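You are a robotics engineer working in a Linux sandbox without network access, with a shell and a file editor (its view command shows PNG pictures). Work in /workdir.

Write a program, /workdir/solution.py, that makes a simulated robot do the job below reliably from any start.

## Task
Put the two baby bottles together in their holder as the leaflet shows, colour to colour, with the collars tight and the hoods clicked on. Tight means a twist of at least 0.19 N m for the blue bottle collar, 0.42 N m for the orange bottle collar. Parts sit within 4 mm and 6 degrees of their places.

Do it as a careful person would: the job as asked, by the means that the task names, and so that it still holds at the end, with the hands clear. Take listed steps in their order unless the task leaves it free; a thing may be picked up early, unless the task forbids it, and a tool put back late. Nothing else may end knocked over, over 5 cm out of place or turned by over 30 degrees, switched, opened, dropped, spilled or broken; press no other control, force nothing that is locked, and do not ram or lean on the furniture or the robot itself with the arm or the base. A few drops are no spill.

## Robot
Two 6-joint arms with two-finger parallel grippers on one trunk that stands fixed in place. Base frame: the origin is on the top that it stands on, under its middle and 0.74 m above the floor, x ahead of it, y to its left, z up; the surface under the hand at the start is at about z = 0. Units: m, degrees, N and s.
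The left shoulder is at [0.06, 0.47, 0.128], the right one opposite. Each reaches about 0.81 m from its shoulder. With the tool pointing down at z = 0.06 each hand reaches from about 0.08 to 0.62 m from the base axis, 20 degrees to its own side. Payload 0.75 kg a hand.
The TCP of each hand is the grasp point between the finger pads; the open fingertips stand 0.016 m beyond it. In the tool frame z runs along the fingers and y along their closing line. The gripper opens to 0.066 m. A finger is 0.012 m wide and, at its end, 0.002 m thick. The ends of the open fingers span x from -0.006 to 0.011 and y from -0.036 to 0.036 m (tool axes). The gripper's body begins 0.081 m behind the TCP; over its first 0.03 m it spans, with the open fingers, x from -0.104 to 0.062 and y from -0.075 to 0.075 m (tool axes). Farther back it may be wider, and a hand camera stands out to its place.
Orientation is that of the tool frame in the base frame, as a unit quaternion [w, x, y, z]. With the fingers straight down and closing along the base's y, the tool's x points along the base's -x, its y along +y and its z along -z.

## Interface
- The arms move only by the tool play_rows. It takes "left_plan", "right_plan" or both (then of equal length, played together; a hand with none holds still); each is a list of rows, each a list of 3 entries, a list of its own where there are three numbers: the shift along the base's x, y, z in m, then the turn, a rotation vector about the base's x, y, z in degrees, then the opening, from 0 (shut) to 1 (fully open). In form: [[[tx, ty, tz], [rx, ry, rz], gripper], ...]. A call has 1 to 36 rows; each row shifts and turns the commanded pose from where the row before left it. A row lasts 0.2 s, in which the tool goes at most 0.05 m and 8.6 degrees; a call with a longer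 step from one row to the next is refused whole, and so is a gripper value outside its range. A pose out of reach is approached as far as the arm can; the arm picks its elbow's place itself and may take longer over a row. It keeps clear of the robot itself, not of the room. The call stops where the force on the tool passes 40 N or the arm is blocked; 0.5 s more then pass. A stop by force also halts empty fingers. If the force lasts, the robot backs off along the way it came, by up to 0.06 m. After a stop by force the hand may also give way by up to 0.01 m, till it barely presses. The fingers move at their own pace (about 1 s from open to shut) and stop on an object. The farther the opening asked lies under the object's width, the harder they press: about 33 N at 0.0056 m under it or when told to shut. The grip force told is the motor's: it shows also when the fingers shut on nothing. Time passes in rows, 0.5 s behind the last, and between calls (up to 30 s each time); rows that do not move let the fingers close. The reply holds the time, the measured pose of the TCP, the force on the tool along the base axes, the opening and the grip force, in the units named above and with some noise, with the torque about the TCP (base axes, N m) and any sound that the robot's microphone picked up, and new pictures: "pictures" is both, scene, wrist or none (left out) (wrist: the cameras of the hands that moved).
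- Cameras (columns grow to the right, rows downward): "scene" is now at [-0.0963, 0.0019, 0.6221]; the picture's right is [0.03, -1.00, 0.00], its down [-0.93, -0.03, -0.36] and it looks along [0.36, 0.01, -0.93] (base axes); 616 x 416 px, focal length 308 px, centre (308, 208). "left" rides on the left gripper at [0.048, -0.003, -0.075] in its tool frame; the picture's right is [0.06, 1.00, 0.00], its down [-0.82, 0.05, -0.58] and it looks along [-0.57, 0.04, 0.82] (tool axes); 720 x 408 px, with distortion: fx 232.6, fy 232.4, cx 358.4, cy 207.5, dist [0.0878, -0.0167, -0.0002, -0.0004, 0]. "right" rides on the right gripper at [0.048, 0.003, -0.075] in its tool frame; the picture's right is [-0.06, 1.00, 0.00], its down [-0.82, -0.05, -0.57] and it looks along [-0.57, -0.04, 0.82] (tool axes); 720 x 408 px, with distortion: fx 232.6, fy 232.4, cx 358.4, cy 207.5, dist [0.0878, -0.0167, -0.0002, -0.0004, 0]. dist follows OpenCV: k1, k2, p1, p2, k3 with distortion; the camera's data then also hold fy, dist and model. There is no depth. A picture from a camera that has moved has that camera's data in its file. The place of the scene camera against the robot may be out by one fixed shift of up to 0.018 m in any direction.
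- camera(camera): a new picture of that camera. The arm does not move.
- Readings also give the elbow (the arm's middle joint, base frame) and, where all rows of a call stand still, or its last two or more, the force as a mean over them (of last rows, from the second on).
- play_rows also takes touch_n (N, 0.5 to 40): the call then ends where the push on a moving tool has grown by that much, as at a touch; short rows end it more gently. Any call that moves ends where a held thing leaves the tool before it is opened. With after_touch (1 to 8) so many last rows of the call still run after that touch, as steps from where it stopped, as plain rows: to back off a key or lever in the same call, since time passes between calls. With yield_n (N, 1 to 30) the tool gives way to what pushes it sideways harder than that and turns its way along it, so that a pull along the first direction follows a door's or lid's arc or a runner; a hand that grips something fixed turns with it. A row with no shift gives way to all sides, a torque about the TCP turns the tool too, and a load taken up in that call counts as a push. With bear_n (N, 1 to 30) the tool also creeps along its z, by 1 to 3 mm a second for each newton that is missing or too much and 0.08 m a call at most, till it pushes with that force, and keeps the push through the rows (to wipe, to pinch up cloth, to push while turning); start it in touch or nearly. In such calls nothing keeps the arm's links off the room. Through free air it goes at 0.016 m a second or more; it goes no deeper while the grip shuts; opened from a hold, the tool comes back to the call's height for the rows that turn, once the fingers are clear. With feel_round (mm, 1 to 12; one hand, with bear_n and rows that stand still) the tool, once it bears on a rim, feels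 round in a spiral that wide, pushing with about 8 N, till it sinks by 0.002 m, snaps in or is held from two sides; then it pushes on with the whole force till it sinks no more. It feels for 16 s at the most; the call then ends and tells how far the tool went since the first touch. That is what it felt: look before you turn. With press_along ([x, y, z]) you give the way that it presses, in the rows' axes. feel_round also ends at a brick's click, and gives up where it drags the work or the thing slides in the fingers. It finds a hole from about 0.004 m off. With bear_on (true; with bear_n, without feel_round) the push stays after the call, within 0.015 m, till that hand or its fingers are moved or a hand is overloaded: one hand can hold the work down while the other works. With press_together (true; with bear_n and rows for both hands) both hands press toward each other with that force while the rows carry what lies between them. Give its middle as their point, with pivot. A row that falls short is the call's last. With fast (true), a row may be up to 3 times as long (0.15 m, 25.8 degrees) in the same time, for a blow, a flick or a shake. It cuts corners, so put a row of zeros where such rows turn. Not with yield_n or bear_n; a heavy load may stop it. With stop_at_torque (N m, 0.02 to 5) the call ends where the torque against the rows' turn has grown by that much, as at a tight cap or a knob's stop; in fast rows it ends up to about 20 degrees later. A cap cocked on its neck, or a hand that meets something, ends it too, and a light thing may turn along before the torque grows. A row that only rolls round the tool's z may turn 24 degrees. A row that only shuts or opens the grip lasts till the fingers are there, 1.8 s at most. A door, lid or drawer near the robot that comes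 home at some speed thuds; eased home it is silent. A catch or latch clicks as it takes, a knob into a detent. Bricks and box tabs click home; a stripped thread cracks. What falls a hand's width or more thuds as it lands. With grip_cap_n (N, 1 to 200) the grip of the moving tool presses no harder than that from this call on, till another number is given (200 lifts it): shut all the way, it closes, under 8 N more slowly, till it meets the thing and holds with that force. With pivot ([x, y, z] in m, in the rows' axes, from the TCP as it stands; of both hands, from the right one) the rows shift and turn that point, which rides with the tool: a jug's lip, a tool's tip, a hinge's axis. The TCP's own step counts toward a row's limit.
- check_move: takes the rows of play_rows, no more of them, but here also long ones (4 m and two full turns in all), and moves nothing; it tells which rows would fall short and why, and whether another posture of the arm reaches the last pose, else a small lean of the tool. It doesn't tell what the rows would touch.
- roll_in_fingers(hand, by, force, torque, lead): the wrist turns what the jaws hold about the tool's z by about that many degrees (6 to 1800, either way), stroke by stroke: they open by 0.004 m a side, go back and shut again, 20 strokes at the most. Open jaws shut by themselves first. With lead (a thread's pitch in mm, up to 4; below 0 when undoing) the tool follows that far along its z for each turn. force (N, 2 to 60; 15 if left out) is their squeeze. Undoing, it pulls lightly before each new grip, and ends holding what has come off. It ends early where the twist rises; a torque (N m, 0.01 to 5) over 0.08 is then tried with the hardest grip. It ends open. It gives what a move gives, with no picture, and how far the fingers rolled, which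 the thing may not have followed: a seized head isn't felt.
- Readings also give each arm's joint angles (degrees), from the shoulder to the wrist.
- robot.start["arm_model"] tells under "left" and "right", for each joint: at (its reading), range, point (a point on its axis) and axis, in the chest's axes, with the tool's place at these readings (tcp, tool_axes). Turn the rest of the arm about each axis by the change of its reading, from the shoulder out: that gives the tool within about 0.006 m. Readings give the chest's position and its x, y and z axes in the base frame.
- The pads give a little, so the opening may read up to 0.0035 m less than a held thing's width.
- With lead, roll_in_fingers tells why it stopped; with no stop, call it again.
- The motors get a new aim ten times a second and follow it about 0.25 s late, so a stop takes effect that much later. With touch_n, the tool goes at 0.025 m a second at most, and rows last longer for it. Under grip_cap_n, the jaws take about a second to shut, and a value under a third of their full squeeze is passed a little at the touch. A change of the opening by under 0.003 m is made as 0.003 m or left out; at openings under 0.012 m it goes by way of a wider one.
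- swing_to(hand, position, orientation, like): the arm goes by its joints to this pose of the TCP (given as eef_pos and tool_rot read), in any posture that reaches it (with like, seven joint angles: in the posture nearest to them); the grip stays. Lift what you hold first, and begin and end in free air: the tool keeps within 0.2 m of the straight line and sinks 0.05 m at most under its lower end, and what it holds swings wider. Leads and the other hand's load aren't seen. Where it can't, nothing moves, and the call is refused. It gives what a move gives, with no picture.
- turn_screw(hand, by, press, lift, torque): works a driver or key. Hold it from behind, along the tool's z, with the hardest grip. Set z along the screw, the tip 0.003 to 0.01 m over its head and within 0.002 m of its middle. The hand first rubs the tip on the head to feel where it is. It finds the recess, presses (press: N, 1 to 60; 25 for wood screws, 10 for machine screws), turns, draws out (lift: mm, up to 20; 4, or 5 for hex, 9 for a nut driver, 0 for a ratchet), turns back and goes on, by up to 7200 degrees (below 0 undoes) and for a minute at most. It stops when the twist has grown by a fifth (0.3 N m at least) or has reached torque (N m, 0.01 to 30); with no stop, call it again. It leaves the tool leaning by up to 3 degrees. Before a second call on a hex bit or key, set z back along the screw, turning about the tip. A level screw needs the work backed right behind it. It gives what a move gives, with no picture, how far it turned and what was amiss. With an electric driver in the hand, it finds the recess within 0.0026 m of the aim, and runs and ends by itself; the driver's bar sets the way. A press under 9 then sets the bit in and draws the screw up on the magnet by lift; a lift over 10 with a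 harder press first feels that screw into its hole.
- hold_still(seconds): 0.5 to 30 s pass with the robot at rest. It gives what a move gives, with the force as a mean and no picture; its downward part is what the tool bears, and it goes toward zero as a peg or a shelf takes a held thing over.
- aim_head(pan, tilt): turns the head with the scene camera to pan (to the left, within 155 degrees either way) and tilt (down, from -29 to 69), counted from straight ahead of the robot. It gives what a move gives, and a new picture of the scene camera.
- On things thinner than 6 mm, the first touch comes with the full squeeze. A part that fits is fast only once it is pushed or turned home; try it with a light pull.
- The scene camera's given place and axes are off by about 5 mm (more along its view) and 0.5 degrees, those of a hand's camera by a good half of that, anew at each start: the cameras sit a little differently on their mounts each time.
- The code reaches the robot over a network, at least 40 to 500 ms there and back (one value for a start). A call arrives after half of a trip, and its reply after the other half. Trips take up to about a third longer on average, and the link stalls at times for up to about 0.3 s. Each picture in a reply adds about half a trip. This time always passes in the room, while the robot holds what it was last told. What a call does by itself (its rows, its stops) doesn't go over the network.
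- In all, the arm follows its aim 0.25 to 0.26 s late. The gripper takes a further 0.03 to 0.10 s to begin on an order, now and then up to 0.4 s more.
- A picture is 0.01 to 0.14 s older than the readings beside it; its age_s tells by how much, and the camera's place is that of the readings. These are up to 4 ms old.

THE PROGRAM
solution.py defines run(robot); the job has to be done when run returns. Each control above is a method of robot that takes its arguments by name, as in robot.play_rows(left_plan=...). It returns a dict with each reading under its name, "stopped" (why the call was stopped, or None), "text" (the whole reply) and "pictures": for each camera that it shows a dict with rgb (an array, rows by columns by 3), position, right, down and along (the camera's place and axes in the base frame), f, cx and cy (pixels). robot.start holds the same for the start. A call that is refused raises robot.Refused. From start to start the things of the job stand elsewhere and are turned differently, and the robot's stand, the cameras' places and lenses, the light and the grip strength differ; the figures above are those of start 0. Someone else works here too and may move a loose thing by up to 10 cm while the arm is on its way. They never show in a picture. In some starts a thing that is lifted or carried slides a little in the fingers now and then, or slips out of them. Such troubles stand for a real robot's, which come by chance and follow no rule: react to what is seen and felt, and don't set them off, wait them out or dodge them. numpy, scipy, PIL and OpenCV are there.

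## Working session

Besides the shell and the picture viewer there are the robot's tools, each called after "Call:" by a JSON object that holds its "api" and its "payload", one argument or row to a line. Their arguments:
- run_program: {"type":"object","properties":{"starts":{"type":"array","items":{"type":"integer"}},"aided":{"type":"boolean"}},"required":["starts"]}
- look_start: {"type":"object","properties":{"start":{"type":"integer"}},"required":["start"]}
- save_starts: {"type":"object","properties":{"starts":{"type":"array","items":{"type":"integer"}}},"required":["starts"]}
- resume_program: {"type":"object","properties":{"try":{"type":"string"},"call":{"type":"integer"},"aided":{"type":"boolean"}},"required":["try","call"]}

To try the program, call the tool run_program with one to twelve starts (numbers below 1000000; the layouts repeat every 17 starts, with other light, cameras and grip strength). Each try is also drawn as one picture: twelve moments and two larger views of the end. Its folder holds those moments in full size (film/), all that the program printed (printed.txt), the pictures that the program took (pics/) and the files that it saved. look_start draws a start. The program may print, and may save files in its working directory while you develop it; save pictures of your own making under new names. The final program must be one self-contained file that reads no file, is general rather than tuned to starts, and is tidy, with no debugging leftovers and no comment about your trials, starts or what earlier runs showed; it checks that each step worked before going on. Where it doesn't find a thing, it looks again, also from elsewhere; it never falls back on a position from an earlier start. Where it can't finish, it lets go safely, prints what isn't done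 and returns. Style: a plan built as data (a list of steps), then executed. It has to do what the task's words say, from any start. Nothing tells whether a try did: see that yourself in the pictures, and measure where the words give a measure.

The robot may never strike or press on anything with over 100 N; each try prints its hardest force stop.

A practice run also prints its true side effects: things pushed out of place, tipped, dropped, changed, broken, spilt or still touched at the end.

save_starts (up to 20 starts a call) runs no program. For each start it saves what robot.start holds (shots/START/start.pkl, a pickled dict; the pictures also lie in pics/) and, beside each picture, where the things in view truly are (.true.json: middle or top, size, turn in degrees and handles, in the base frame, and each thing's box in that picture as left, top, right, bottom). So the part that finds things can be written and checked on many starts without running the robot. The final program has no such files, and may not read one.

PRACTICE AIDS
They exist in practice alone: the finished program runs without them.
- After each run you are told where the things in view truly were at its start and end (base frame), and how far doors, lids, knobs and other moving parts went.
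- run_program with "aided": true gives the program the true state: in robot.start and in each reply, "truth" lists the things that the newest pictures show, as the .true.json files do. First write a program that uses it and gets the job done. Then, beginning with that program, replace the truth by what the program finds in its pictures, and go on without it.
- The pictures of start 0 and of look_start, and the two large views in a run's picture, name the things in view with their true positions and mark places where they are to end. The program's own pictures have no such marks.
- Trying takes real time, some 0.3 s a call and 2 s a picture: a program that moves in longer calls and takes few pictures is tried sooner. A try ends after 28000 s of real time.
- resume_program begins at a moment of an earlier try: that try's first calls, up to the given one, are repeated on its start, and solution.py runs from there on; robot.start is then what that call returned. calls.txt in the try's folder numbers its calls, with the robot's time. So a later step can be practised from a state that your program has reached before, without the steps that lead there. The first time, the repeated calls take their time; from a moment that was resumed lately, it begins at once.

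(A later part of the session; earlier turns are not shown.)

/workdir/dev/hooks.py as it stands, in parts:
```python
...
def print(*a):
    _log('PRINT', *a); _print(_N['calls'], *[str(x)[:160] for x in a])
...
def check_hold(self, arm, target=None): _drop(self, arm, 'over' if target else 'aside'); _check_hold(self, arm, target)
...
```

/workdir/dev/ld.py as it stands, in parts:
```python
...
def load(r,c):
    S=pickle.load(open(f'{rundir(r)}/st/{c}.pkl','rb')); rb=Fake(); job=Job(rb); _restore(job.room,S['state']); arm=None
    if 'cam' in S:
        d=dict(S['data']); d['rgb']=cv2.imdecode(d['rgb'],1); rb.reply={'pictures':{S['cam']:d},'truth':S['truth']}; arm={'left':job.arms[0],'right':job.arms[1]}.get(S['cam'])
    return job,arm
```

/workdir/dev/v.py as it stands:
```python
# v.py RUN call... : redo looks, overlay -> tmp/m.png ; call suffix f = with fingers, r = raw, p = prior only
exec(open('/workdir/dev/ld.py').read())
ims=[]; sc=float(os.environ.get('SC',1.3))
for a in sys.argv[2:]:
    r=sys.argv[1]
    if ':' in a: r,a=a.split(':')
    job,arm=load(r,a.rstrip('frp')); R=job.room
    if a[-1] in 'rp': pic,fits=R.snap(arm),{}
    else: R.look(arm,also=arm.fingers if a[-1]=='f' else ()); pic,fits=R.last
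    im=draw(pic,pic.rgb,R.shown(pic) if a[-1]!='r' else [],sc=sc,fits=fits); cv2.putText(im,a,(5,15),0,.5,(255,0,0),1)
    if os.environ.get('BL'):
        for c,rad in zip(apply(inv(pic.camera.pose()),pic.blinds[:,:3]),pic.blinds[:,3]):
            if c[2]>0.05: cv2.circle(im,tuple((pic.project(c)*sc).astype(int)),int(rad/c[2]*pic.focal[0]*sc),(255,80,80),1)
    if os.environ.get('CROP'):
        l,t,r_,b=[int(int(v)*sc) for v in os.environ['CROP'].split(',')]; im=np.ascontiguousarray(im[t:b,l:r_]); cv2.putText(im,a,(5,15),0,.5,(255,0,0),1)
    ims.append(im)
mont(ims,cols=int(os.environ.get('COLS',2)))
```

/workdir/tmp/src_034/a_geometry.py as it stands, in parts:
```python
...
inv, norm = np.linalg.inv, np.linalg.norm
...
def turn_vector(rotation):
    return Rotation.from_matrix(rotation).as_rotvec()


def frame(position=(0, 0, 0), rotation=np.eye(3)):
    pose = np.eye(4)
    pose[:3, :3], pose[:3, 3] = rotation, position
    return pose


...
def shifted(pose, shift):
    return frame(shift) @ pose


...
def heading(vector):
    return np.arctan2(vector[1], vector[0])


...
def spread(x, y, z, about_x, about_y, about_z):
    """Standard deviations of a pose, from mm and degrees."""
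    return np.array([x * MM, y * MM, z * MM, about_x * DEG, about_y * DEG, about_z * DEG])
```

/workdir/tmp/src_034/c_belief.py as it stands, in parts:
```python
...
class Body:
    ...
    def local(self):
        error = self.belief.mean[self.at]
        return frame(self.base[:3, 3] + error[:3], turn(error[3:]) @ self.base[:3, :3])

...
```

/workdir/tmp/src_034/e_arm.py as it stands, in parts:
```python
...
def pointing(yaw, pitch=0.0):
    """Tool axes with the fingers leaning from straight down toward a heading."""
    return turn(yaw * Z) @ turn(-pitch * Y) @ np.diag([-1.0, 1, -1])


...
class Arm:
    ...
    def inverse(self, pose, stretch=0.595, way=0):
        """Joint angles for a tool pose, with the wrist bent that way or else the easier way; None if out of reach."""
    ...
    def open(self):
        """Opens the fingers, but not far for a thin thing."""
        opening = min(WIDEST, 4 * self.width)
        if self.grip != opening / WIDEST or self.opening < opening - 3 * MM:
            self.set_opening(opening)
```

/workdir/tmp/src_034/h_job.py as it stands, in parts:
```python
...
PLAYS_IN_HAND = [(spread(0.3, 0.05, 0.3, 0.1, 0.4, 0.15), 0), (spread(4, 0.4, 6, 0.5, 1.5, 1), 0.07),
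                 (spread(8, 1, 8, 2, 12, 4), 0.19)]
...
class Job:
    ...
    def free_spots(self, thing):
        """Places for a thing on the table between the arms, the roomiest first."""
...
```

```bash
cd /workdir && cat src/f_room.py src/c_belief.py src/g_parts.py
```

```text
# ---------------------------------------------------------------- the room

MAST = beads([0, 0, 0.06], [-0.15, 0, 0.6], 0.02, 30)
FEET = [((0, 0, 0), [(50, 0), (50, 40), (42, 75), (0, 75)])] + \
       [((0.06, y, 0), [(105, 0), (105, 20), (85, 20), (85, 90), (60, 90), (60, 160), (0, 160)]) for y in (0.47, -0.47)]
FIXED = np.concatenate([Shape(turned(profile, PLAIN)).cloud + place for place, profile in FEET])
FARTHEST = 0.58
STANDING = spread(8, 8, 0.1, 0.1, 0.1, 5)


def on_table(place):
    return -0.1 < place[0] < 0.62 and abs(place[1]) < 0.7


def resting(shape, place, rotation=np.eye(3)):
    """The pose of a shape that touches the table, with its middle over a place."""
    return frame([*(place - rotation[:2] @ shape.middle), -(shape.points @ rotation[2]).min()], rotation)


def resting_turns(thing):
    """The ways that a thing may be turned on the table."""
    for lie in [0, *thing.shape.lies] if thing.doubtful else [0]:
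        oblong = thing.shape in (RING_SHAPE, HOLDER_SHAPE)
        for yaw in range(0, 360 if 0 < lie < 3 else 180 if oblong else 1, 12):
            yield turn(yaw * DEG * Z) @ turn(lie * X)


def span(start, end):
    """How long a move of the joints is, with the inner ones counting more."""
    return abs(end - start) @ [2, 2, 2, 1, 1, 0.5]


def straightened(way, clear):
    if len(way) < 3:
        return way
    onward = next((i for i in range(len(way) - 1, 1, -1) if clear(way[0], way[i])), 1)
    return way[:1] + straightened(way[onward:], clear)


def detour(arm, start, goal, clear, random):
    """Grows trees of clear moves from both ends till they meet. Gives the corners of that way, or None."""
    low = np.maximum(np.minimum(start, goal) - 35 * DEG, LOWEST)
    high = np.minimum(np.maximum(start, goal) + 35 * DEG, HIGHEST)
    own, other = [[start]], [[goal]]
    for _ in range(1000):
        own, other, target = other, own, random.uniform(low, high)
        way = min(own, key=lambda way: span(way[-1], target))
        corner = way[-1] + (target - way[-1]) * min(1, 60 * DEG / span(way[-1], target))
        usable = abs(corner[4]) > 18 * DEG and arm.inverse(arm.forward(corner)[0], 0.58) is not None
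        if usable and clear(way[-1], corner):
            own.append(way + [corner])
            rest = min(other, key=lambda way: span(way[-1], corner))
            if clear(corner, rest[-1]):
                return straightened((own[-1] + rest[::-1])[::1 if way[0] is start else -1], clear)
    return None


class Room:
    """What the robot knows of the things around it, and how it looks and gets about."""

    def __init__(self, robot, shapes):
        self.robot, self.belief = robot, Belief()
        self.arms = [Arm(robot, self.belief, hand) for hand in ('left', 'right')]
        self.head, self.probe = Body(self.belief, 'scene'), Body(self.belief, 'probe')
        self.head.attach(None, frame(), spread(10, 10, 12, 0.5, 0.5, 0.5))
        self.leaflet = Body(self.belief, 'leaflet', LEAFLET_SHAPE)
        self.things = {name: Body(self.belief, name, shape) for name, shape in shapes.items()}
        self.refuted, self.random = [], np.random.default_rng(0)

    def other(self, arm):
        return self.arms[arm is self.arms[0]]

    def known(self):
        return [thing for thing in [*self.things.values(), self.leaflet] if thing.known]

    def stack(self, thing):
        """A thing with all that sits on it."""
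        return [thing] + [part for child in self.known() if child.parent is thing for part in self.stack(child)]

    def clouds(self, ignore=()):
        """Points on each thing that stands about."""
        return [apply(thing.pose(), thing.shape.cloud) for thing in self.known() if thing not in ignore]

    # looking

    def snap(self, arm=None):
        camera = arm.camera if arm else self.head
        reply = self.robot.camera(camera=camera.name)
        self.reply = reply  # DEV
        data = reply['pictures'][camera.name]
        if not arm:
            camera.base = camera_pose(data)
        blinds = [MAST] + [other.spheres(other.joints()) for other in self.arms if other is not arm]
        return Picture(data, camera, np.concatenate(blinds))

    def shown(self, picture):
        return self.known() + (picture.camera.parent.fingers if picture.camera.parent else [])

    def look(self, arm=None, also=(), picture=None):
        """Takes a picture, by a hand or else by the head. Gives how well each thing in view fits."""
        picture, belief = picture or self.snap(arm), self.belief
        loose = [thing for thing in self.things.values() if not thing.parent]
        for thing in loose:
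            thing.loosen(0.02 * STANDING)
        before = belief.mean.copy(), belief.cov.copy()
        fits = observe(belief, picture, self.shown(picture), also)
        unmoved = belief.mean, belief.cov, fits
        moved = [thing for thing in loose if fits.get(thing, 1) < 0.7]
        found = self.spot(picture, [thing for thing in loose if not thing.known or fits.get(thing, 1) < 0.35])
        if moved or found:
            belief.mean, belief.cov = before
            earlier = {thing: (thing.pose(), thing.known) for thing in found}
            for thing in moved:
                thing.loosen(STANDING)
            for thing, pose in found.items():
                thing.attach(None, pose, STANDING)
            fits = observe(belief, picture, self.shown(picture), also)
            for thing, (pose, known) in earlier.items():
                if fits.get(thing, 0) < 0.6:
                    thing.attach(None, pose, STANDING)
                    thing.known, fits[thing] = known, 0
            if not found and sum(fits.values()) < sum(unmoved[2].values()):
                belief.mean, belief.cov, fits = unmoved
        self.report(picture, fits)  # DEV
        return fits

    def try_at(self, view, shape, pixel, rotation):
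        """Lays a shape on the table where a pixel shows it. Gives its overlap there, and that pose."""
        picture, overlap = view.picture, 0
        camera, pose = picture.camera.pose(), resting(shape, (0, 0), rotation)
        anchor, self.probe.shape = apply(pose, shape.coloured.mean(0)), shape
        for reach in (0.5, 0.1, 0):
            ray = camera[:3, :3] @ picture.rays(pixel)[0]
            distance = (camera[2, 3] - anchor[2]) / max(-ray[2], 1e-3)
            self.probe.base = shifted(pose, camera[:3, 3] + distance * ray - anchor)
            if distance < 0.05 or not on_table(self.probe.place()):
                return 0, pose
            if reach:
                match = view.match(self.probe, (reach * shape.radius * picture.focal[0] / distance) ** 2 * np.eye(2))
                if not match or match[0] < 0.2:
                    return 0, pose
                overlap, pixel = match[0], pixel + match[1]
        return overlap, self.probe.base

    def candidates(self, picture, things):
        """Where things may lie, by the coloured patches that nothing else explains, as (overlap, pose, thing)."""
        absent = [part for thing in things for part in self.stack(thing)]
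        view, offers = View(picture, [body for body in self.shown(picture) if body not in absent]), []
        for thing in things:
            colour = thing.shape.colour
            for patch in picture.patches(colour):
                if np.isin(view.cast_others(None, picture.rays(patch))[1], (colour, PLAIN, CLEAR)).mean() < 0.5:
                    offers += [(*self.try_at(view, thing.shape, patch.mean(0), rotation), thing)
                               for rotation in resting_turns(thing)]
        return sorted((offer for offer in offers if offer[0] > 0.4), key=lambda offer: -offer[0])

    def spot(self, picture, things):
        """Looks for things at places that are free. Gives their poses."""
        absent = [part for thing in things for part in self.stack(thing)] + [arm.held for arm in self.arms]
        found = {}
        for _, pose, thing in self.candidates(picture, things):
            if thing not in found:
                taken = [MAST[:1, :3]] + self.clouds(absent + [self.things['holder']] * thing.doubtful)
                taken += [apply(found[other], other.shape.cloud) for other in found]
                taken += [[place] for shape, place in self.refuted if shape is thing.shape]
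                apart = np.concatenate(taken) - apply(pose, thing.shape.coloured.mean(0))
                if norm(apart[:, :2], axis=1).min() > 0.015:
                    found[thing] = pose
        return found

    def likeliest(self, picture, thing, body, guesses):
        """Takes on the guess that fits a thing best: a pose and a play of the body that carries it, and a handicap."""
        belief, bodies = self.belief, self.shown(picture)
        mean, cov, best, top = belief.mean.copy(), belief.cov.copy(), guesses[0], 0

        def assume(pose, play, _):
            belief.mean, belief.cov, body.base = mean.copy(), cov.copy(), pose
            body.loosen(play)

        for guess in guesses:
            if top + guess[2] < 0.95:
                assume(*guess)
                observe(belief, picture, bodies)
                score = support(picture, bodies, thing) - guess[2]
                self.guess_log(picture, thing, guess, score + guess[2])  # DEV
                if score > top:
                    best, top = guess, score
        assume(*best)

    def find_lie(self, picture, thing):
        """Finds how a thing lies on the table near where it is thought to be."""
        poses, marks = [thing.pose()], thing.shape.middle + [[0, 0, 0], [0, 0, 0.03]]
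        for _, pose, _ in self.candidates(picture, [thing]):
            alike = [other for other in poses[1:] if abs(tilt(other) - tilt(pose)) < DEG]
            new = all(norm(apply(pose, marks) - apply(other, marks)) > 0.012 for other in alike)
            if new and len(alike) < 4 and norm(apply(pose - poses[0], marks[0])) < 0.12:
                poses.append(pose)
        thing.attach(None, poses[0], np.zeros(6))
        self.likeliest(picture, thing, thing, [(pose, STANDING, 0) for pose in poses])

    def find_leaflet(self, picture):
        """Finds the leaflet by its lower edge, the longest bright one on the table."""
        ground = np.mgrid[0.15:0.5:0.003, -0.6:0.6:0.005, 0:1][..., 0].transpose(1, 2, 0)
        edge, best = np.float32([[-1] * 10 + [1] * 84 + [-1] * 10]), 35
        for yaw in np.radians(np.arange(-30, 30.1, 0.5)):
            places = ground @ turn(yaw * Z).T
            luma = sample(picture.channels, picture.project(apply(inv(picture.camera.pose()), places)))[..., 0]
            steps = ramp(luma[3:] / (luma[:-3] + 1), 1.05, 1.35) * (places[3:, :, 0] < 0.54)
            _, score, _, (column, row) = cv2.minMaxLoc(cv2.matchTemplate(steps, edge, cv2.TM_CCORR))
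            if score > best:
                best = score
                self.leaflet.attach(None, frame(places[row + 1, column + 52], turn(yaw * Z)), np.zeros(6))
        self.leaflet.score = best  # DEV

    def find_turn(self, picture, thing):
        """Finds how a thing is turned about its own axis."""
        view, base, offers = View(picture, self.shown(picture)), thing.base, []
        for yaw in np.radians(np.arange(-90, 90, 5)):
            thing.base = base @ frame(rotation=turn(yaw * Z))
            offers.append(((view.match(thing, 4 * np.eye(2)) or [0])[0], thing.base))
        best, play = max(offers, key=lambda offer: offer[0])[1], spread(0.7, 0.7, 0.2, 0.3, 0.3, 3)
        self.likeliest(picture, thing, thing, [(base, play, 0), (best, play, 0)])

    # getting about

    def clearance(self, arm, ignore=(), other_joints=None):
        """A function that tells how far the arm and its load are from all else, for given joint angles."""
        carried, other = self.stack(arm.held) if arm.held else [], self.other(arm)
        tree = cKDTree(np.concatenate([FIXED] + self.clouds([*ignore, *carried])))
        load = np.concatenate([np.zeros((0, 3))] + [apply(inv(arm.pose()) @ thing.pose(), thing.shape.cloud[::9])
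                                                    for thing in carried if thing not in ignore])
        balls = np.r_[MAST, other.spheres(other.joints() if other_joints is None else other_joints)]

        def gap(joints):
            spheres = np.r_[arm.spheres(joints), np.c_[apply(arm.forward(joints)[0], load), np.full(len(load), 2 * MM)]]
            centres = spheres[:, :3]
            apart = [tree.query(centres, distance_upper_bound=0.1)[0], FARTHEST - centres[:, 0],
                     centres[:, 2] + 0.02 * (spheres[:, 3] < 12 * MM),
                     (norm(centres[:, None] - balls[:, :3], axis=2) - balls[:, 3]).min(1)]
            return (np.min(apart, 0) - spheres[:, 3]).min()

        return gap

    def way(self, arm, start, goal):
        """The corners of a clear way between two joint positions: a plain, low one, or else a detour."""
        gap = self.clearance(arm)
        ends = [(arm.forward(joints)[0][:3, 3], gap(joints)) for joints in (start, goal)]

        def raised(joints, height, farthest=0.58):
            tool = arm.forward(joints)[0]
            tool[2, 3] = max(tool[2, 3], height)
            wrist = apply(tool, -HAND * Z) - arm.shoulder
            out = min(norm(wrist[:2]), np.sqrt(max(farthest ** 2 - wrist[2] ** 2, 0.04)))
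            tool[:2, 3] += unit(wrist[:2]) * out - wrist[:2]
            found = arm.inverse(tool)
            return joints if found is None else found

        def shortfall(joints):
            place = arm.forward(joints)[0][:3, 3]
            return min(0.025, *[there - 2 * MM + 0.15 * norm(place - end) for end, there in ends]) - gap(joints)

        def clear(a, b):
            return all(shortfall(joints) <= allowed for joints in np.linspace(b, a, int(span(a, b) / (4 * DEG)) + 2))

        ways = [[start, goal]]
        ways += [[start, raised(start, z), raised(goal, z), goal] for z in (0.12, 0.16, 0.2, 0.24, 0.28)]
        ways += [[start, raised(start, z), raised(start, z, out), raised(goal, z, out), raised(goal, z), goal]
                 for z in (0.22, 0.3) for out in (0.48, 0.4)]
        for allowed in (0, 6 * MM, 14 * MM):
            way = next((way for way in ways if all(map(clear, way, way[1:]))), None)
            if way or allowed and (way := detour(arm, start, goal, clear, self.random)):
                self.log('go', arm.hand, ends[1][0], 'allowed', allowed / MM, 'corners', len(way), 'detour' * all(way is not w for w in ways), 'ends', ends[0][1], ends[1][1])  # DEV
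                return way[:1] + [b for a, b in zip(way, way[1:]) if span(a, b) > 1e-6 or b is goal]
        raise Trouble(f'no clear way for the {arm.hand} hand')

    def go(self, arm, pose):
        arm.bound_for = pose
        arm.travel(self.way(arm, arm.joints(), arm.reach(pose, any_posture=True)))

    def park(self, arm):
        pose = frame(arm.shoulder + [0.24, -0.04 * arm.side, 0.14], pointing(-10 * DEG * arm.side))
        if norm(arm.pose()[:3, 3] - pose[:3, 3]) > 0.03:
            self.go(arm, pose)
            arm.aim_sure = False  # the small errors of relative rows add up


# ---------------------------------------------------------------- estimated poses

class Belief:
    """Mean and covariance of everything that is estimated."""

    def __init__(self):
        self.mean, self.cov = np.zeros(0), np.zeros((0, 0))

    def add(self, sigma):
        self.mean = np.r_[self.mean, np.zeros(len(sigma))]
        self.cov = block_diag(self.cov, np.diag(np.square(sigma)))
        return slice(len(self.mean) - len(sigma), len(self.mean))

    def fade(self, at, keep, sigma):
        """Keeps that share of an estimate and adds independent uncertainty."""
        keep = np.broadcast_to(keep, len(sigma))
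        self.mean[at] *= keep
        self.cov[at] *= keep[:, None]
        self.cov[:, at] *= keep
        self.cov[at, at] += np.diag(np.square(sigma))


class Body:
    """A rigid thing with an uncertain pose on its parent; no parent means the table."""

    def __init__(self, belief, name, shape=None):
        self.belief, self.name, self.shape = belief, name, shape
        self.at = belief.add(np.zeros(6))
        self.parent, self.base = None, frame()
        self.known = self.doubtful = False

    def attach(self, parent, local, sigma):
        self.parent, self.base, self.known = parent, local, True
        self.belief.fade(self.at, 0, sigma)

    def loosen(self, sigma):
        """Allows that the body has moved by about that much, unless it is very uncertain already."""
        self.belief.fade(self.at, 1, sigma * (np.diag(self.belief.cov)[self.at] < spread(12, 12, 12, 8, 8, 8) ** 2))

    def local(self):
        error = self.belief.mean[self.at]
        return frame(self.base[:3, 3] + error[:3], turn(error[3:]) @ self.base[:3, :3])

    def pose(self):
        return self.parent.pose() @ self.local() if self.parent else self.local()

    def place(self):
        return self.pose()[:3, 3]

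    def twists(self):
        """How the body moves (velocity at the origin, spin) with each estimated number."""
        if self.parent:
            outer, twists = self.parent.pose(), self.parent.twists()
        else:
            outer, twists = frame(), np.zeros((6, len(self.belief.mean)))
        axes, origin = outer[:3, :3], apply(outer, self.local()[:3, 3])
        twists[:, self.at] = np.block([[axes, np.cross(origin, axes.T).T], [np.zeros((3, 3)), axes]])
        return twists


# ---------------------------------------------------------------- parts and grips

PAD = np.array([3, 0, 8]) * MM
FINGERTIP = np.array([3.5, 0, 16]) * MM
IN_VIEW = np.array([-65, 0, 85]) * MM
YAWS = np.radians(np.arange(-180, 180, 15))
PITCHES = np.radians([0, 10, 20, 30, -10, -20])
THREAD = 4 * MM / (2 * np.pi)


def grip_pose(place, yaw, pitch, point=PAD):
    """The tool's pose with one of its points at a place."""
    return frame(place, pointing(yaw, pitch)) @ frame(-point)


@dataclass
class Part:
    """How a part is held and where it goes."""
    shape: Shape
    on: str             # the thing that it sits on
    seat: np.ndarray    # its final place on that
    rest: float         # how high over its seat it lies when only laid on
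    entry: float        # how high over its seat it begins to go on
    clear: float        # how high over its seat it is free to move sideways
    grip: float         # the height on it where the fingers take it from above
    waist: float        # the height on it where they take it from the side
    width: float        # the opening of the fingers on it
    tipping: float      # a tilt from which it falls back upright
    squeeze: float
    twist: float        # the twist that makes it tight, in N m

    def grips(self, fallen):
        """Tool poses in the part's frame, in sets that are alike by the part's symmetry."""
        ring = self.shape is RING_SHAPE
        for pitch in np.radians([*range(40, 170, 8), *range(-40, -170, -8)]) if fallen else PITCHES:
            height = self.waist + (self.grip - self.waist) * np.cos(pitch) + PAD[0] * abs(np.sin(pitch))
            if not (ring and fallen):
                yield [grip_pose(height * Z, yaw, pitch) for yaw in ((0, np.pi) if ring else YAWS)]
            elif abs(pitch) > 60 * DEG:
                yield [grip_pose(HANDLE_GRIP * [side, 1, 1], yaw * DEG, pitch) for side in (1, -1) for yaw in (90, -90)]

    def cockings(self):
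        """Poses, counted from where it lies when laid on, in which it may have caught on a rim."""
        return [shifted(pivoted(-0.01 * Z, angle * DEG * turn(yaw * Z) @ X), lift * (self.entry - self.rest) * Z)
                for angle, lift in ((12, 0), (24, 0), (24, 0.5)) for yaw in YAWS[::3]]


def make_part(shape, on, seat, sizes, tipping, squeeze=200, twist=0.0):
    return Part(shape, on, np.array(seat) * MM, *np.array(sizes) * MM, tipping * DEG, squeeze, twist)


def bottle_parts(name, colour, socket, twist):
    bottle = f'{name} bottle'
    return {
        bottle: make_part(bottle_shape(colour), 'holder', (socket, 0, 6), (0, 24, 24, 84, 70, 53), 0),
        f'{name} teat': make_part(TEAT_SHAPE, bottle, (0, 0, 110), (0, 5, 5, 18, 15, 26), 20, squeeze=6),
        f'{name} collar': make_part(collar_shape(colour), bottle, (0, 0, 104), (8, 15.5, 47.5, 11.5, 5, 49), 56,
                                    twist=twist),
        f'{name} hood': make_part(hood_shape(colour), bottle, (0, 0, 115), (1.3, 7, 37, 14, 14, 47), 28, squeeze=12),
    }


PARTS = {**bottle_parts('blue', BLUE, 60, 0.19), **bottle_parts('orange', ORANGE, -60, 0.42),
         'handle ring': make_part(RING_SHAPE, 'orange bottle', (0, 0, 98), (0, 17, 61, 3, 3, 51), 0)}
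CAUGHT_UNDER = {'blue teat': 'blue collar', 'orange teat': 'orange collar', 'handle ring': 'orange collar'}
HANDLE_GRIP, HANDLE_WIDTH = np.array([53.5, 0, -22]) * MM, 6 * MM


@dataclass
class Goal:
    """Where a part is to be put: on a target, or else on the table, there perhaps tipped."""
    target: Body
    place: np.ndarray
    tip: float = 0.0
    entry: float = 0.0
    clear: float = 0.02

    def base(self):
        return self.target.pose() if self.target else frame()

    def layings(self, shape, closing):
        """The poses that the part may have there, given the fingers' closing line in the part's frame."""
        if self.target:
            along_holder = np.array([0, np.pi]) - heading(self.target.local()[:, 0])
            return [frame(self.place, turn(yaw * Z)) for yaw in (along_holder if shape is RING_SHAPE else YAWS)]
        tipped = [resting(shape, (0, 0), turn(tip * closing)) for tip in {self.tip, -self.tip}]
        return [frame([*self.place, 0], turn(yaw * Z)) @ pose for yaw in YAWS for pose in tipped]


def way_back(pose):
    """The shift that takes a hand away from a grip."""
    return 0.06 * unit(Z - pose[:3, 2])


def strain(arm, gap, pose, back, farthest=0.583):
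    """How awkward a tool pose is together with one some way back; infinite where either is impossible."""
    lean, askew = np.pi - tilt(pose), abs(pose[2, 1])
    if lean > 82 * DEG or askew > (0.2 if pose[2, 3] < 0.09 else 0.55):
        return np.inf
    total = 1.5 * lean ** 2 + 30 * askew ** 2
    total += 2 * sum(steps_between(pose, other, 0.08, 25 * DEG) < 1 for other in arm.shunned)
    for tool in (pose, shifted(pose, back)):
        joints = arm.inverse(tool, farthest)
        room = -1 if joints is None or abs(joints[4]) < 16 * DEG or abs(joints[5]) > 163 * DEG else gap(joints)
        if room < 0:
            return np.inf
        stretch = norm(apply(tool, -HAND * Z) - arm.shoulder)
        total += ramp(stretch, 0.55, 0.583) + 4 * ramp(room, 0.02, 0) ** 2 + joints[3] ** 2 + 0.05 * joints[5] ** 2
    return total


def cheapest_first(offers):
    """Sorts tuples that begin with a strain, and leaves out the impossible ones."""
    return sorted((offer for offer in offers if offer[0] < np.inf), key=lambda offer: offer[0])
```

```bash
cd /workdir && export OMP_NUM_THREADS=1 OPENBLAS_NUM_THREADS=1 && rm -f tmp/m.png && python3 dev/v.py 034_start30 132 138 141 150 && sed -n 132,146p runs/034_start30/calls.txt | cut -c1-200; cat dev/ld.py
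```

```text
look left n=5 hring 1.00 [0.2, -1.3, 0.7] t27.2/27 yaw0.0; hold 0.82 [0.4, -1.3, 0.0] t0.2/0; obott 1.00 [0.6, -1.7, -0.4] t0.5/0 
look left n=6 hring 0.36 [4.3, -3.4, -4.9] t0.4/10 yaw5.5; ocoll 0.63 
look scene n=11 hring 0.42 
look scene n=11 hring 0.00 [80.9, 232.0, 215.4] t0.1/66 
132 288.1 s camera
133 290.3 s play_rows
134 292.1 s play_rows
135 294.9 s play_rows
136 295.3 s check_move
137 300.0 s play_rows
138 300.3 s camera
139 305.1 s hold_still
140 311.4 s play_rows
141 311.8 s camera
142 312.4 s check_move
143 313.4 s swing_to
144 315.1 s play_rows
145 317.7 s play_rows
146 318.0 s camera
# load program offline with hooks
import glob,sys,os,pickle
for f in sorted(glob.glob('/workdir/src/*.py'))+['/workdir/dev/hooks.py']: exec(compile(open(f).read(),f,'exec'))
OFFLINE=True; print=_print; _log=lambda *a: print(*map(_fmt,a))
exec(open('/workdir/dev/vt.py').read().split("shapes_par.py').read())")[1])
class Fake:
    class Refused(Exception): pass
    def __init__(s): s.start=pickle.load(open('/workdir/shots/0/start.pkl','rb'))
    def camera(s,camera): return s.reply
    def check_move(s,**k): return {'text':''}
def rundir(r): return glob.glob(f'/workdir/runs/{r}*' if '_' not in r else f'/workdir/runs/{r}')[0]
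def load(r,c):
    S=pickle.load(open(f'{rundir(r)}/st/{c}.pkl','rb')); rb=Fake(); job=Job(rb); _restore(job.room,S['state']); arm=None
    if 'cam' in S:
        d=dict(S['data']); d['rgb']=cv2.imdecode(d['rgb'],1); rb.reply={'pictures':{S['cam']:d},'truth':S['truth']}; arm={'left':job.arms[0],'right':job.arms[1]}.get(S['cam'])
    return job,arm
```

View /workdir/tmp/m.png

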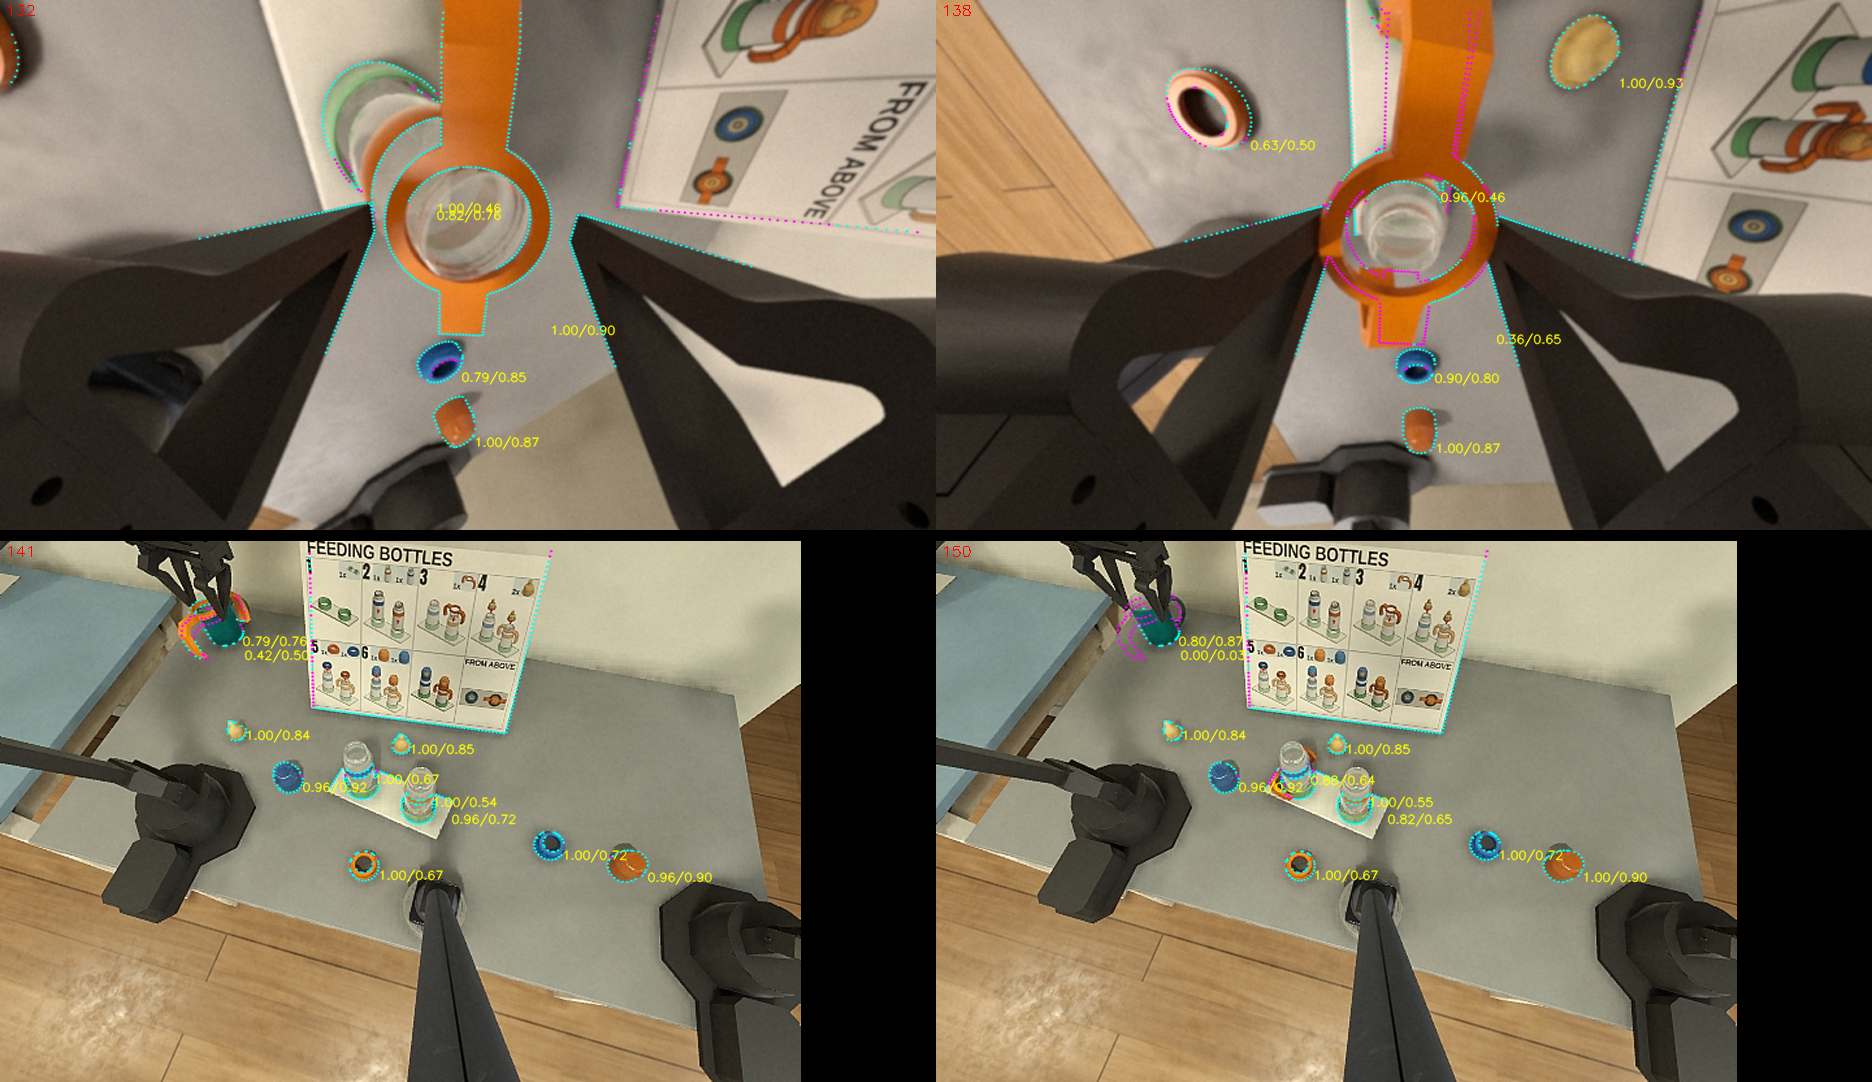

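```bash
cd /workdir && export OMP_NUM_THREADS=1 OPENBLAS_NUM_THREADS=1 && cat > tmp/t1.py <<'E'
exec(open('dev/ld.py').read())
job,arm=load('034_start30',138)
ring=job.things['handle ring']
print('held',arm.held and arm.held.name,'radius',ring.shape.radius)
print('spots',job.free_spots(ring))
for spot in job.free_spots(ring):
    pose = frame([*spot, 0], pointing(heading(spot - arm.shoulder[:2])))
    print(spot, arm.inverse(shifted(pose,0.12*Z)) is not None, norm(spot-arm.shoulder[:2]))
T=[t for t in job.robot.reply['truth'] if 'ring' in t['name']][0]
print(T)
print('grasp',arm.grasp.local().round(3))
print('tool',arm.pose().round(3))
print('ring',ring.pose().round(3))
E
python3 tmp/t1.py; cat dev/hooks.py | head -120
```

```text
held handle ring radius 0.05943065286533541
spots [array([ 0.28, -0.08]), array([ 0.3 , -0.16]), array([ 0.02, -0.16]), array([ 0.36, -0.2 ])]
[ 0.28 -0.08] False 0.5923681287847954
[ 0.3  -0.16] False 0.6741661516273268
[ 0.02 -0.16] False 0.6312685640834651
[ 0.36 -0.2 ] False 0.7340980860893181
{'name': 'orange handle ring', 'centre': [0.179, 0.109, 0.163], 'size': [0.114, 0.052, 0.05], 'yaw': 74.0, 'tilt': 10, 'foot_top_z': [0.132, 0.194]}
grasp [[ 1.    0.   -0.    0.  ]
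 [ 0.    1.    0.    0.  ]
 [ 0.    0.    1.    0.01]
 [ 0.    0.    0.    1.  ]]
tool [[ 0.18  0.98  0.01  0.18]
 [ 0.98 -0.18  0.    0.1 ]
 [ 0.    0.01 -1.    0.19]
 [ 0.    0.    0.    1.  ]]
ring [[ 0.18 -0.98 -0.01  0.18]
 [ 0.98  0.18 -0.    0.11]
 [ 0.   -0.01  1.    0.18]
 [ 0.    0.    0.    1.  ]]


# ======== DEV hooks
import pickle, os, time, sys, glob, traceback
np.set_printoptions(precision=2, suppress=True, linewidth=220)
_LOG = []; _N = {'calls': 0, 'pics': 0}; _LINES = []
def _fmt(a):
    if isinstance(a, np.ndarray): return str(np.round(a, 3 if abs(a).max(initial=0) < 0.7 else 1).tolist())
    return f'{a:.4g}' if isinstance(a, float) else str(a)
def _log(*a):
    with open('log.txt', 'a') as f: f.write(f"{_N['calls']} " + ' '.join(map(_fmt, a)) + '\n')
Room.log = lambda self, *a: _log(*a)
_print = print
def print(*a):
    _log('PRINT', *a); _print(_N['calls'], *[str(x)[:160] for x in a])
_HALF = {'teat': .0205, 'holder': .015, 'ring': -.0191, 'mug': .048, 'bottle': .0575, 'collar': .0085, 'hood': .022}
def _true(truth, b):
    k = b.name.split()[-1]; c = apply(b.pose(), _HALF[k] * Z)
    T = [t for t in truth if t['name'].split()[-1] == k and (k not in ('bottle', 'collar', 'hood') or t['name'].split()[0] == b.name.split()[0])]
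    if not T: return None
    t = min(T, key=lambda t: norm(t['centre'] - c)); return t, (c - t['centre']) / MM
def _short(n): return ''.join(w[0] for w in n.split()[:-1]) + n.split()[-1][:4]
def _bodies(room):
    B = {'head': room.head, 'leaflet': room.leaflet, **room.things}
    for a in room.arms: B.update({a.hand + 'cam': a.camera, a.hand + 'grasp': a.grasp, a.hand + 'f0': a.fingers[0], a.hand + 'f1': a.fingers[1]})
    return B
def _state(room):
    B = _bodies(room); names = {id(b): n for n, b in B.items()}; names.update({id(a): 'ARM' + a.hand for a in room.arms}); names[id(None)] = None
    return dict(mean=room.belief.mean.copy(), cov=room.belief.cov.copy(),
                bodies={n: (names[id(b.parent)], b.base.copy(), b.known, b.at, 1) for n, b in B.items()}, doubtful=[n for n, b in B.items() if b.doubtful],
                arms={a.hand: dict({k: v for k, v in vars(a).items() if isinstance(v, (np.ndarray, float, bool, int))}, held=names[id(a.held)]) for a in room.arms})
def _restore(room, S):
    B = _bodies(room); B.update({'ARM' + a.hand: a for a in room.arms}); B[None] = None
    room.belief.mean, room.belief.cov = S['mean'].copy(), S['cov'].copy()
    for n, (p, base, known, at, sq) in S['bodies'].items():
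        b = B[n]; b.parent, b.base, b.known, b.at = B[p], base, known, at
        b.doubtful = n in S.get('doubtful', [])
    for a in room.arms: vars(a).update(pickle.loads(pickle.dumps(S['arms'][a.hand]))); a.held = B[a.held]
_snap = Room.snap
def snap(self, arm=None):
    S = _state(self); p = _snap(self, arm); _N['pics'] += 1; d = self.reply['pictures'][p.camera.name]; p.rgb = d['rgb']
    if not OFFLINE:
        os.makedirs('st', exist_ok=True)
        pickle.dump(dict(state=S, cam=p.camera.name, data=dict(d, rgb=cv2.imencode('.png', d['rgb'])[1]), truth=self.reply.get('truth')), open(f"st/{_N['calls']}.pkl", 'wb'))
    return p
Room.snap = snap
def report(self, pic, fits):
    o = []; cam = pic.camera.place(); truth = self.reply.get('truth') or []
    for b in sorted(fits, key=lambda b: norm(b.place() - cam)):
        s = f'{_short(b.name)} {fits[b]:.2f}'; t = b.name != 'finger' and _true(truth, b); near = norm(b.place() - cam) < 0.22
        if t and (near or norm(t[1]) > 12) and b.name != 'mug': s += f' {np.round(t[1], 1).tolist()} t{tilt(b.pose()) / DEG:.1f}/{t[0]["tilt"]}'
        if t and near and b.name == 'handle ring': s += f' yaw{wrap(heading(b.pose()[:, 0]) - t[0]["yaw"] * DEG, np.pi) / DEG:.1f}'
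        if near or fits[b] < 0.7 or '[' in s: o.append(s)
    _log('look', pic.camera.name, f'n={len(fits)}', '; '.join(o), 'UNKNOWN' * any(not t.known for t in self.things.values() if t.name != 'mug'), *[_short(n) for n, t in self.things.items() if not t.known and n != 'mug'])
    self.last = pic, fits
Room.report = report
def guess_log(self, pic, b, guess, score):
    t = _true(self.reply.get('truth') or [], b)
    _log('    guess', b.name, round(guess[1][0] / MM, 1), f'{score:.2f}', f't{tilt(b.pose()) / DEG:.1f}', *([f'/{t[0]["tilt"]}', np.round(t[1], 1).tolist()] if t else []))
Room.guess_log = guess_log
_note = Arm.note
def note(self, reply):
    self.reply = reply; _note(self, reply)
    _LOG.append((_N['calls'], self.hand, getattr(self, 'aim', None), self.read, self.pose(), {k: v for k, v in reply.items() if k not in ('pictures', 'text', 'arm_model')}))
    extra = [x for x in reply.get('text', '').split('\n') if x and not x.startswith(('left_', 'right_', 'time_s', 'chest', 'head', 'left joints', 'right joints', 'pictures', 'stops so'))]
    if extra and _N['calls']: _log('   !!', str(extra)[:400])
Arm.note = note
_settle = Arm.settle
def settle(self, goal, within, point=(0, 0, 0)):
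    n = _N['calls']; _settle(self, goal, within, point); _log('  settle', _N['calls'] - n, 'calls', goal[:3, 3], 'miss', np.round((apply(self.pose(), point) - apply(goal, point)) / MM, 1).tolist())
Arm.settle = settle
def twist_log(self, arm, done):
    r = arm.reply; o = self.other(arm); T = []
    if AIDED and TWIST_TRUTH: T = [(_short(t['name']), t['centre'][2], t['yaw'], t['tilt']) for t in self.robot.camera(camera='scene')['truth'] if norm(t['centre'][:2] - arm.pose()[:2, 3]) < 0.02 and 'teat' not in t['name']]
    _log('  twist', done / DEG, arm.twist, 'j6', (arm.aim - arm.read)[5] * 10, 'other', r[o.hand + '_ft_torque'][2], 'F', r.get(arm.hand + '_mean force'), arm.pose()[:3, 3] / MM, *T)
Room.twist_log = twist_log
DROPS = {}
def _drop(job, arm, when):
    key = int(round(job.robot.start['left_eef_pos'][0] * 1e4)); D = DROPS.get(key, DROPS.get(0, {})); n = arm.held.name
    if D.get(n, (0,))[0] == when:
        _, z, ang = D.pop(n); P = arm.pose()
        if when == 'take': arm.glide(shifted(P, z * Z) @ frame(rotation=turn(-ang * DEG * Y)))
        arm.set_opening(WIDEST); arm.set_opening(0); raise Trouble('dev drop')
_take, _check_hold = Job.take, Job.check_hold
def take(self, arm, thing, grip): _take(self, arm, thing, grip); _drop(self, arm, 'take')
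def check_hold(self, arm, target=None): _drop(self, arm, 'over' if target else 'aside'); _check_hold(self, arm, target)
Job.take, Job.check_hold = take, check_hold
COCK = {}
_lower = Job.lower
def lower(self, arm, goal, laying, nudge):
    D = COCK.get(int(round(self.robot.start['left_eef_pos'][0] * 1e4)), {})
    if goal.target and arm.held.name in D:
        n = np.array(D.pop(arm.held.name)) * MM
        arm.settle(self.tool_for(arm, goal, laying, goal.entry + 1.5 * MM, n), MM, PAD); _log('DEV cock'); return True
    return _lower(self, arm, goal, laying, nudge)
Job.lower = lower
class _Counted:
    def __init__(s, rb): s._rb = rb
    def __getattr__(s, k):
        v = getattr(s._rb, k)
        if k in ('start', 'Refused'): return v
        def call(*a, **kw):
            _N['calls'] += 1; return v(*a, **kw)
        return call
OFFLINE = False; AIDED = False; TWIST_TRUTH = False; RESUME = None; STOP = None
def dev_start(job):
    global AIDED
    AIDED = 'truth' in job.robot.start
    if RESUME:
        S = pickle.load(open(f'/workdir/runs/{RESUME[0]}/st/step{RESUME[1]}.pkl', 'rb')); _restore(job.room, S['state']); job.done = {s for s in PLAN if tuple(s) in S['done']}; _N['calls'] = RESUME[1]
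class _Stop(Exception): pass
def dev_step(job, step):
    os.makedirs('st', exist_ok=True); pickle.dump(dict(state=_state(job.room), done={tuple(s) for s in job.done}), open(f"st/step{_N['calls']}.pkl", 'wb'))
    _log('STEP', *step, 'pics', _N['pics'], 't', max(a.reply['time_s'] for a in job.arms), 'cpu', time.process_time())
    if step[1:] == STOP: raise _Stop
_run = run
def run(robot):
    if 'pictures' not in robot.start or 'left' not in robot.start['pictures'] or 'right' not in robot.start['pictures']:
        robot.start['pictures'] = {h: robot.camera(camera=h)['pictures'][h] for h in ('left', 'right')}
    t0 = time.time()
```

```bash
cd /workdir && export OMP_NUM_THREADS=1 OPENBLAS_NUM_THREADS=1 && cat > tmp/t1.py <<'E'
exec(open('dev/ld.py').read())
for extra in [spread(8,1,8,10,10,10), spread(5,1,5,8,8,8), spread(5,2,5,12,12,8), spread(4,1,4,6,6,6)]:
    job,arm=load('034_start30',138)
    PLAYS_IN_HAND[3:]=[(extra,0.25)]
    try: job.check_hold(arm)
    except Trouble as t: print(t)
    print(np.degrees(turn_vector(arm.grasp.local()[:3,:3])))
E
python3 tmp/t1.py; cat dev/ed.py; sed -n 120,140p dev/hooks.py; cat src/a_geometry.py | head -40
```

```text
    guess handle ring 0.3 0.24 t0.4 /10 [4.3, -3.4, -4.9]
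    guess handle ring 4 0.25 t0.6 /10 [4.3, -3.4, -5.2]
    guess handle ring 8 0.25 t2.4 /10 [3.8, -2.5, -4.0]
    guess handle ring 8 0.44 t8.0 /10 [1.3, -1.1, -1.1]
look left n=6 hring 0.36 [4.3, -3.4, -4.9] t0.4/10 yaw5.4; ocoll 0.63 
the handle ring does not show in the fingers
[ 0.06 -0.    0.18]
    guess handle ring 0.3 0.24 t0.4 /10 [4.3, -3.4, -4.9]
    guess handle ring 4 0.25 t0.6 /10 [4.3, -3.4, -5.2]
    guess handle ring 8 0.25 t2.4 /10 [3.8, -2.5, -4.0]
    guess handle ring 5 0.38 t7.4 /10 [1.6, -1.3, -1.5]
look left n=6 hring 0.36 [4.3, -3.4, -4.9] t0.4/10 yaw5.4; ocoll 0.63 
the handle ring does not show in the fingers
[ 0.06 -0.    0.18]
    guess handle ring 0.3 0.24 t0.4 /10 [4.3, -3.4, -4.9]
    guess handle ring 4 0.25 t0.6 /10 [4.3, -3.4, -5.2]
    guess handle ring 8 0.25 t2.4 /10 [3.8, -2.5, -4.0]
    guess handle ring 5 0.44 t8.0 /10 [1.3, -1.1, -1.1]
look left n=6 hring 0.36 [4.3, -3.4, -4.9] t0.4/10 yaw5.4; ocoll 0.63 
the handle ring does not show in the fingers
[ 0.06 -0.    0.18]
    guess handle ring 0.3 0.24 t0.4 /10 [4.3, -3.4, -4.9]
    guess handle ring 4 0.25 t0.6 /10 [4.3, -3.4, -5.2]
    guess handle ring 8 0.25 t2.4 /10 [3.8, -2.5, -4.0]
    guess handle ring 4 0.34 t6.3 /10 [2.0, -1.6, -2.3]
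look left n=6 hring 0.36 [4.3, -3.4, -4.9] t0.4/10 yaw5.4; ocoll 0.63 
the handle ring does not show in the fingers
[ 0.06 -0.    0.18]
import glob
def rep(f,*pairs):
    p=glob.glob(f'/workdir/src/{f}_*.py')[0] if len(f)==1 else f; s=open(p).read()
    for a,b in zip(pairs[::2],pairs[1::2]):
        assert s.count(a)==1,(s.count(a),a); s=s.replace(a,b)
    open(p,'w').write(s)
def block(f,start,end,new):
    p=glob.glob(f'/workdir/src/{f}_*.py')[0] if len(f)==1 else f; s=open(p).read()
    assert s.count(start)==1,(s.count(start),start); i=s.index(start); j=s.index(end,i+len(start)); open(p,'w').write(s[:i]+new+s[j:])
    t0 = time.time()
    try: _run(_Counted(robot))
    except _Stop: pass
    finally:
        pickle.dump(_LOG, open('log.pkl', 'wb')); print('pics', _N['pics'], 'real', round(time.time() - t0), 'cpu', round(time.process_time()))
"""Puts two baby bottles together in their holder.

The outlines of known shapes are fitted to the pictures. One Kalman filter holds
the poses of all things together with the errors of the joints and the camera
mounts, so every picture also calibrates the arm that took it. PLAN, at the end,
lists the steps. Units: metres, radians and newtons; shapes are given in mm.
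"""
import itertools
from collections import Counter, namedtuple
from contextlib import suppress
from dataclasses import dataclass
from functools import cached_property

import cv2
import numpy as np
from scipy.linalg import block_diag
from scipy.spatial import cKDTree
from scipy.spatial.transform import Rotation

MM = 0.001
DEG = np.pi / 180
X, Y, Z = np.eye(3)
inv, norm = np.linalg.inv, np.linalg.norm


class Trouble(Exception):
    """A step did not work out."""


# ---------------------------------------------------------------- geometry

def turn(vector):
    return cv2.Rodrigues(np.asarray(vector, float))[0]


def turn_vector(rotation):
    return Rotation.from_matrix(rotation).as_rotvec()


def frame(position=(0, 0, 0), rotation=np.eye(3)):
```

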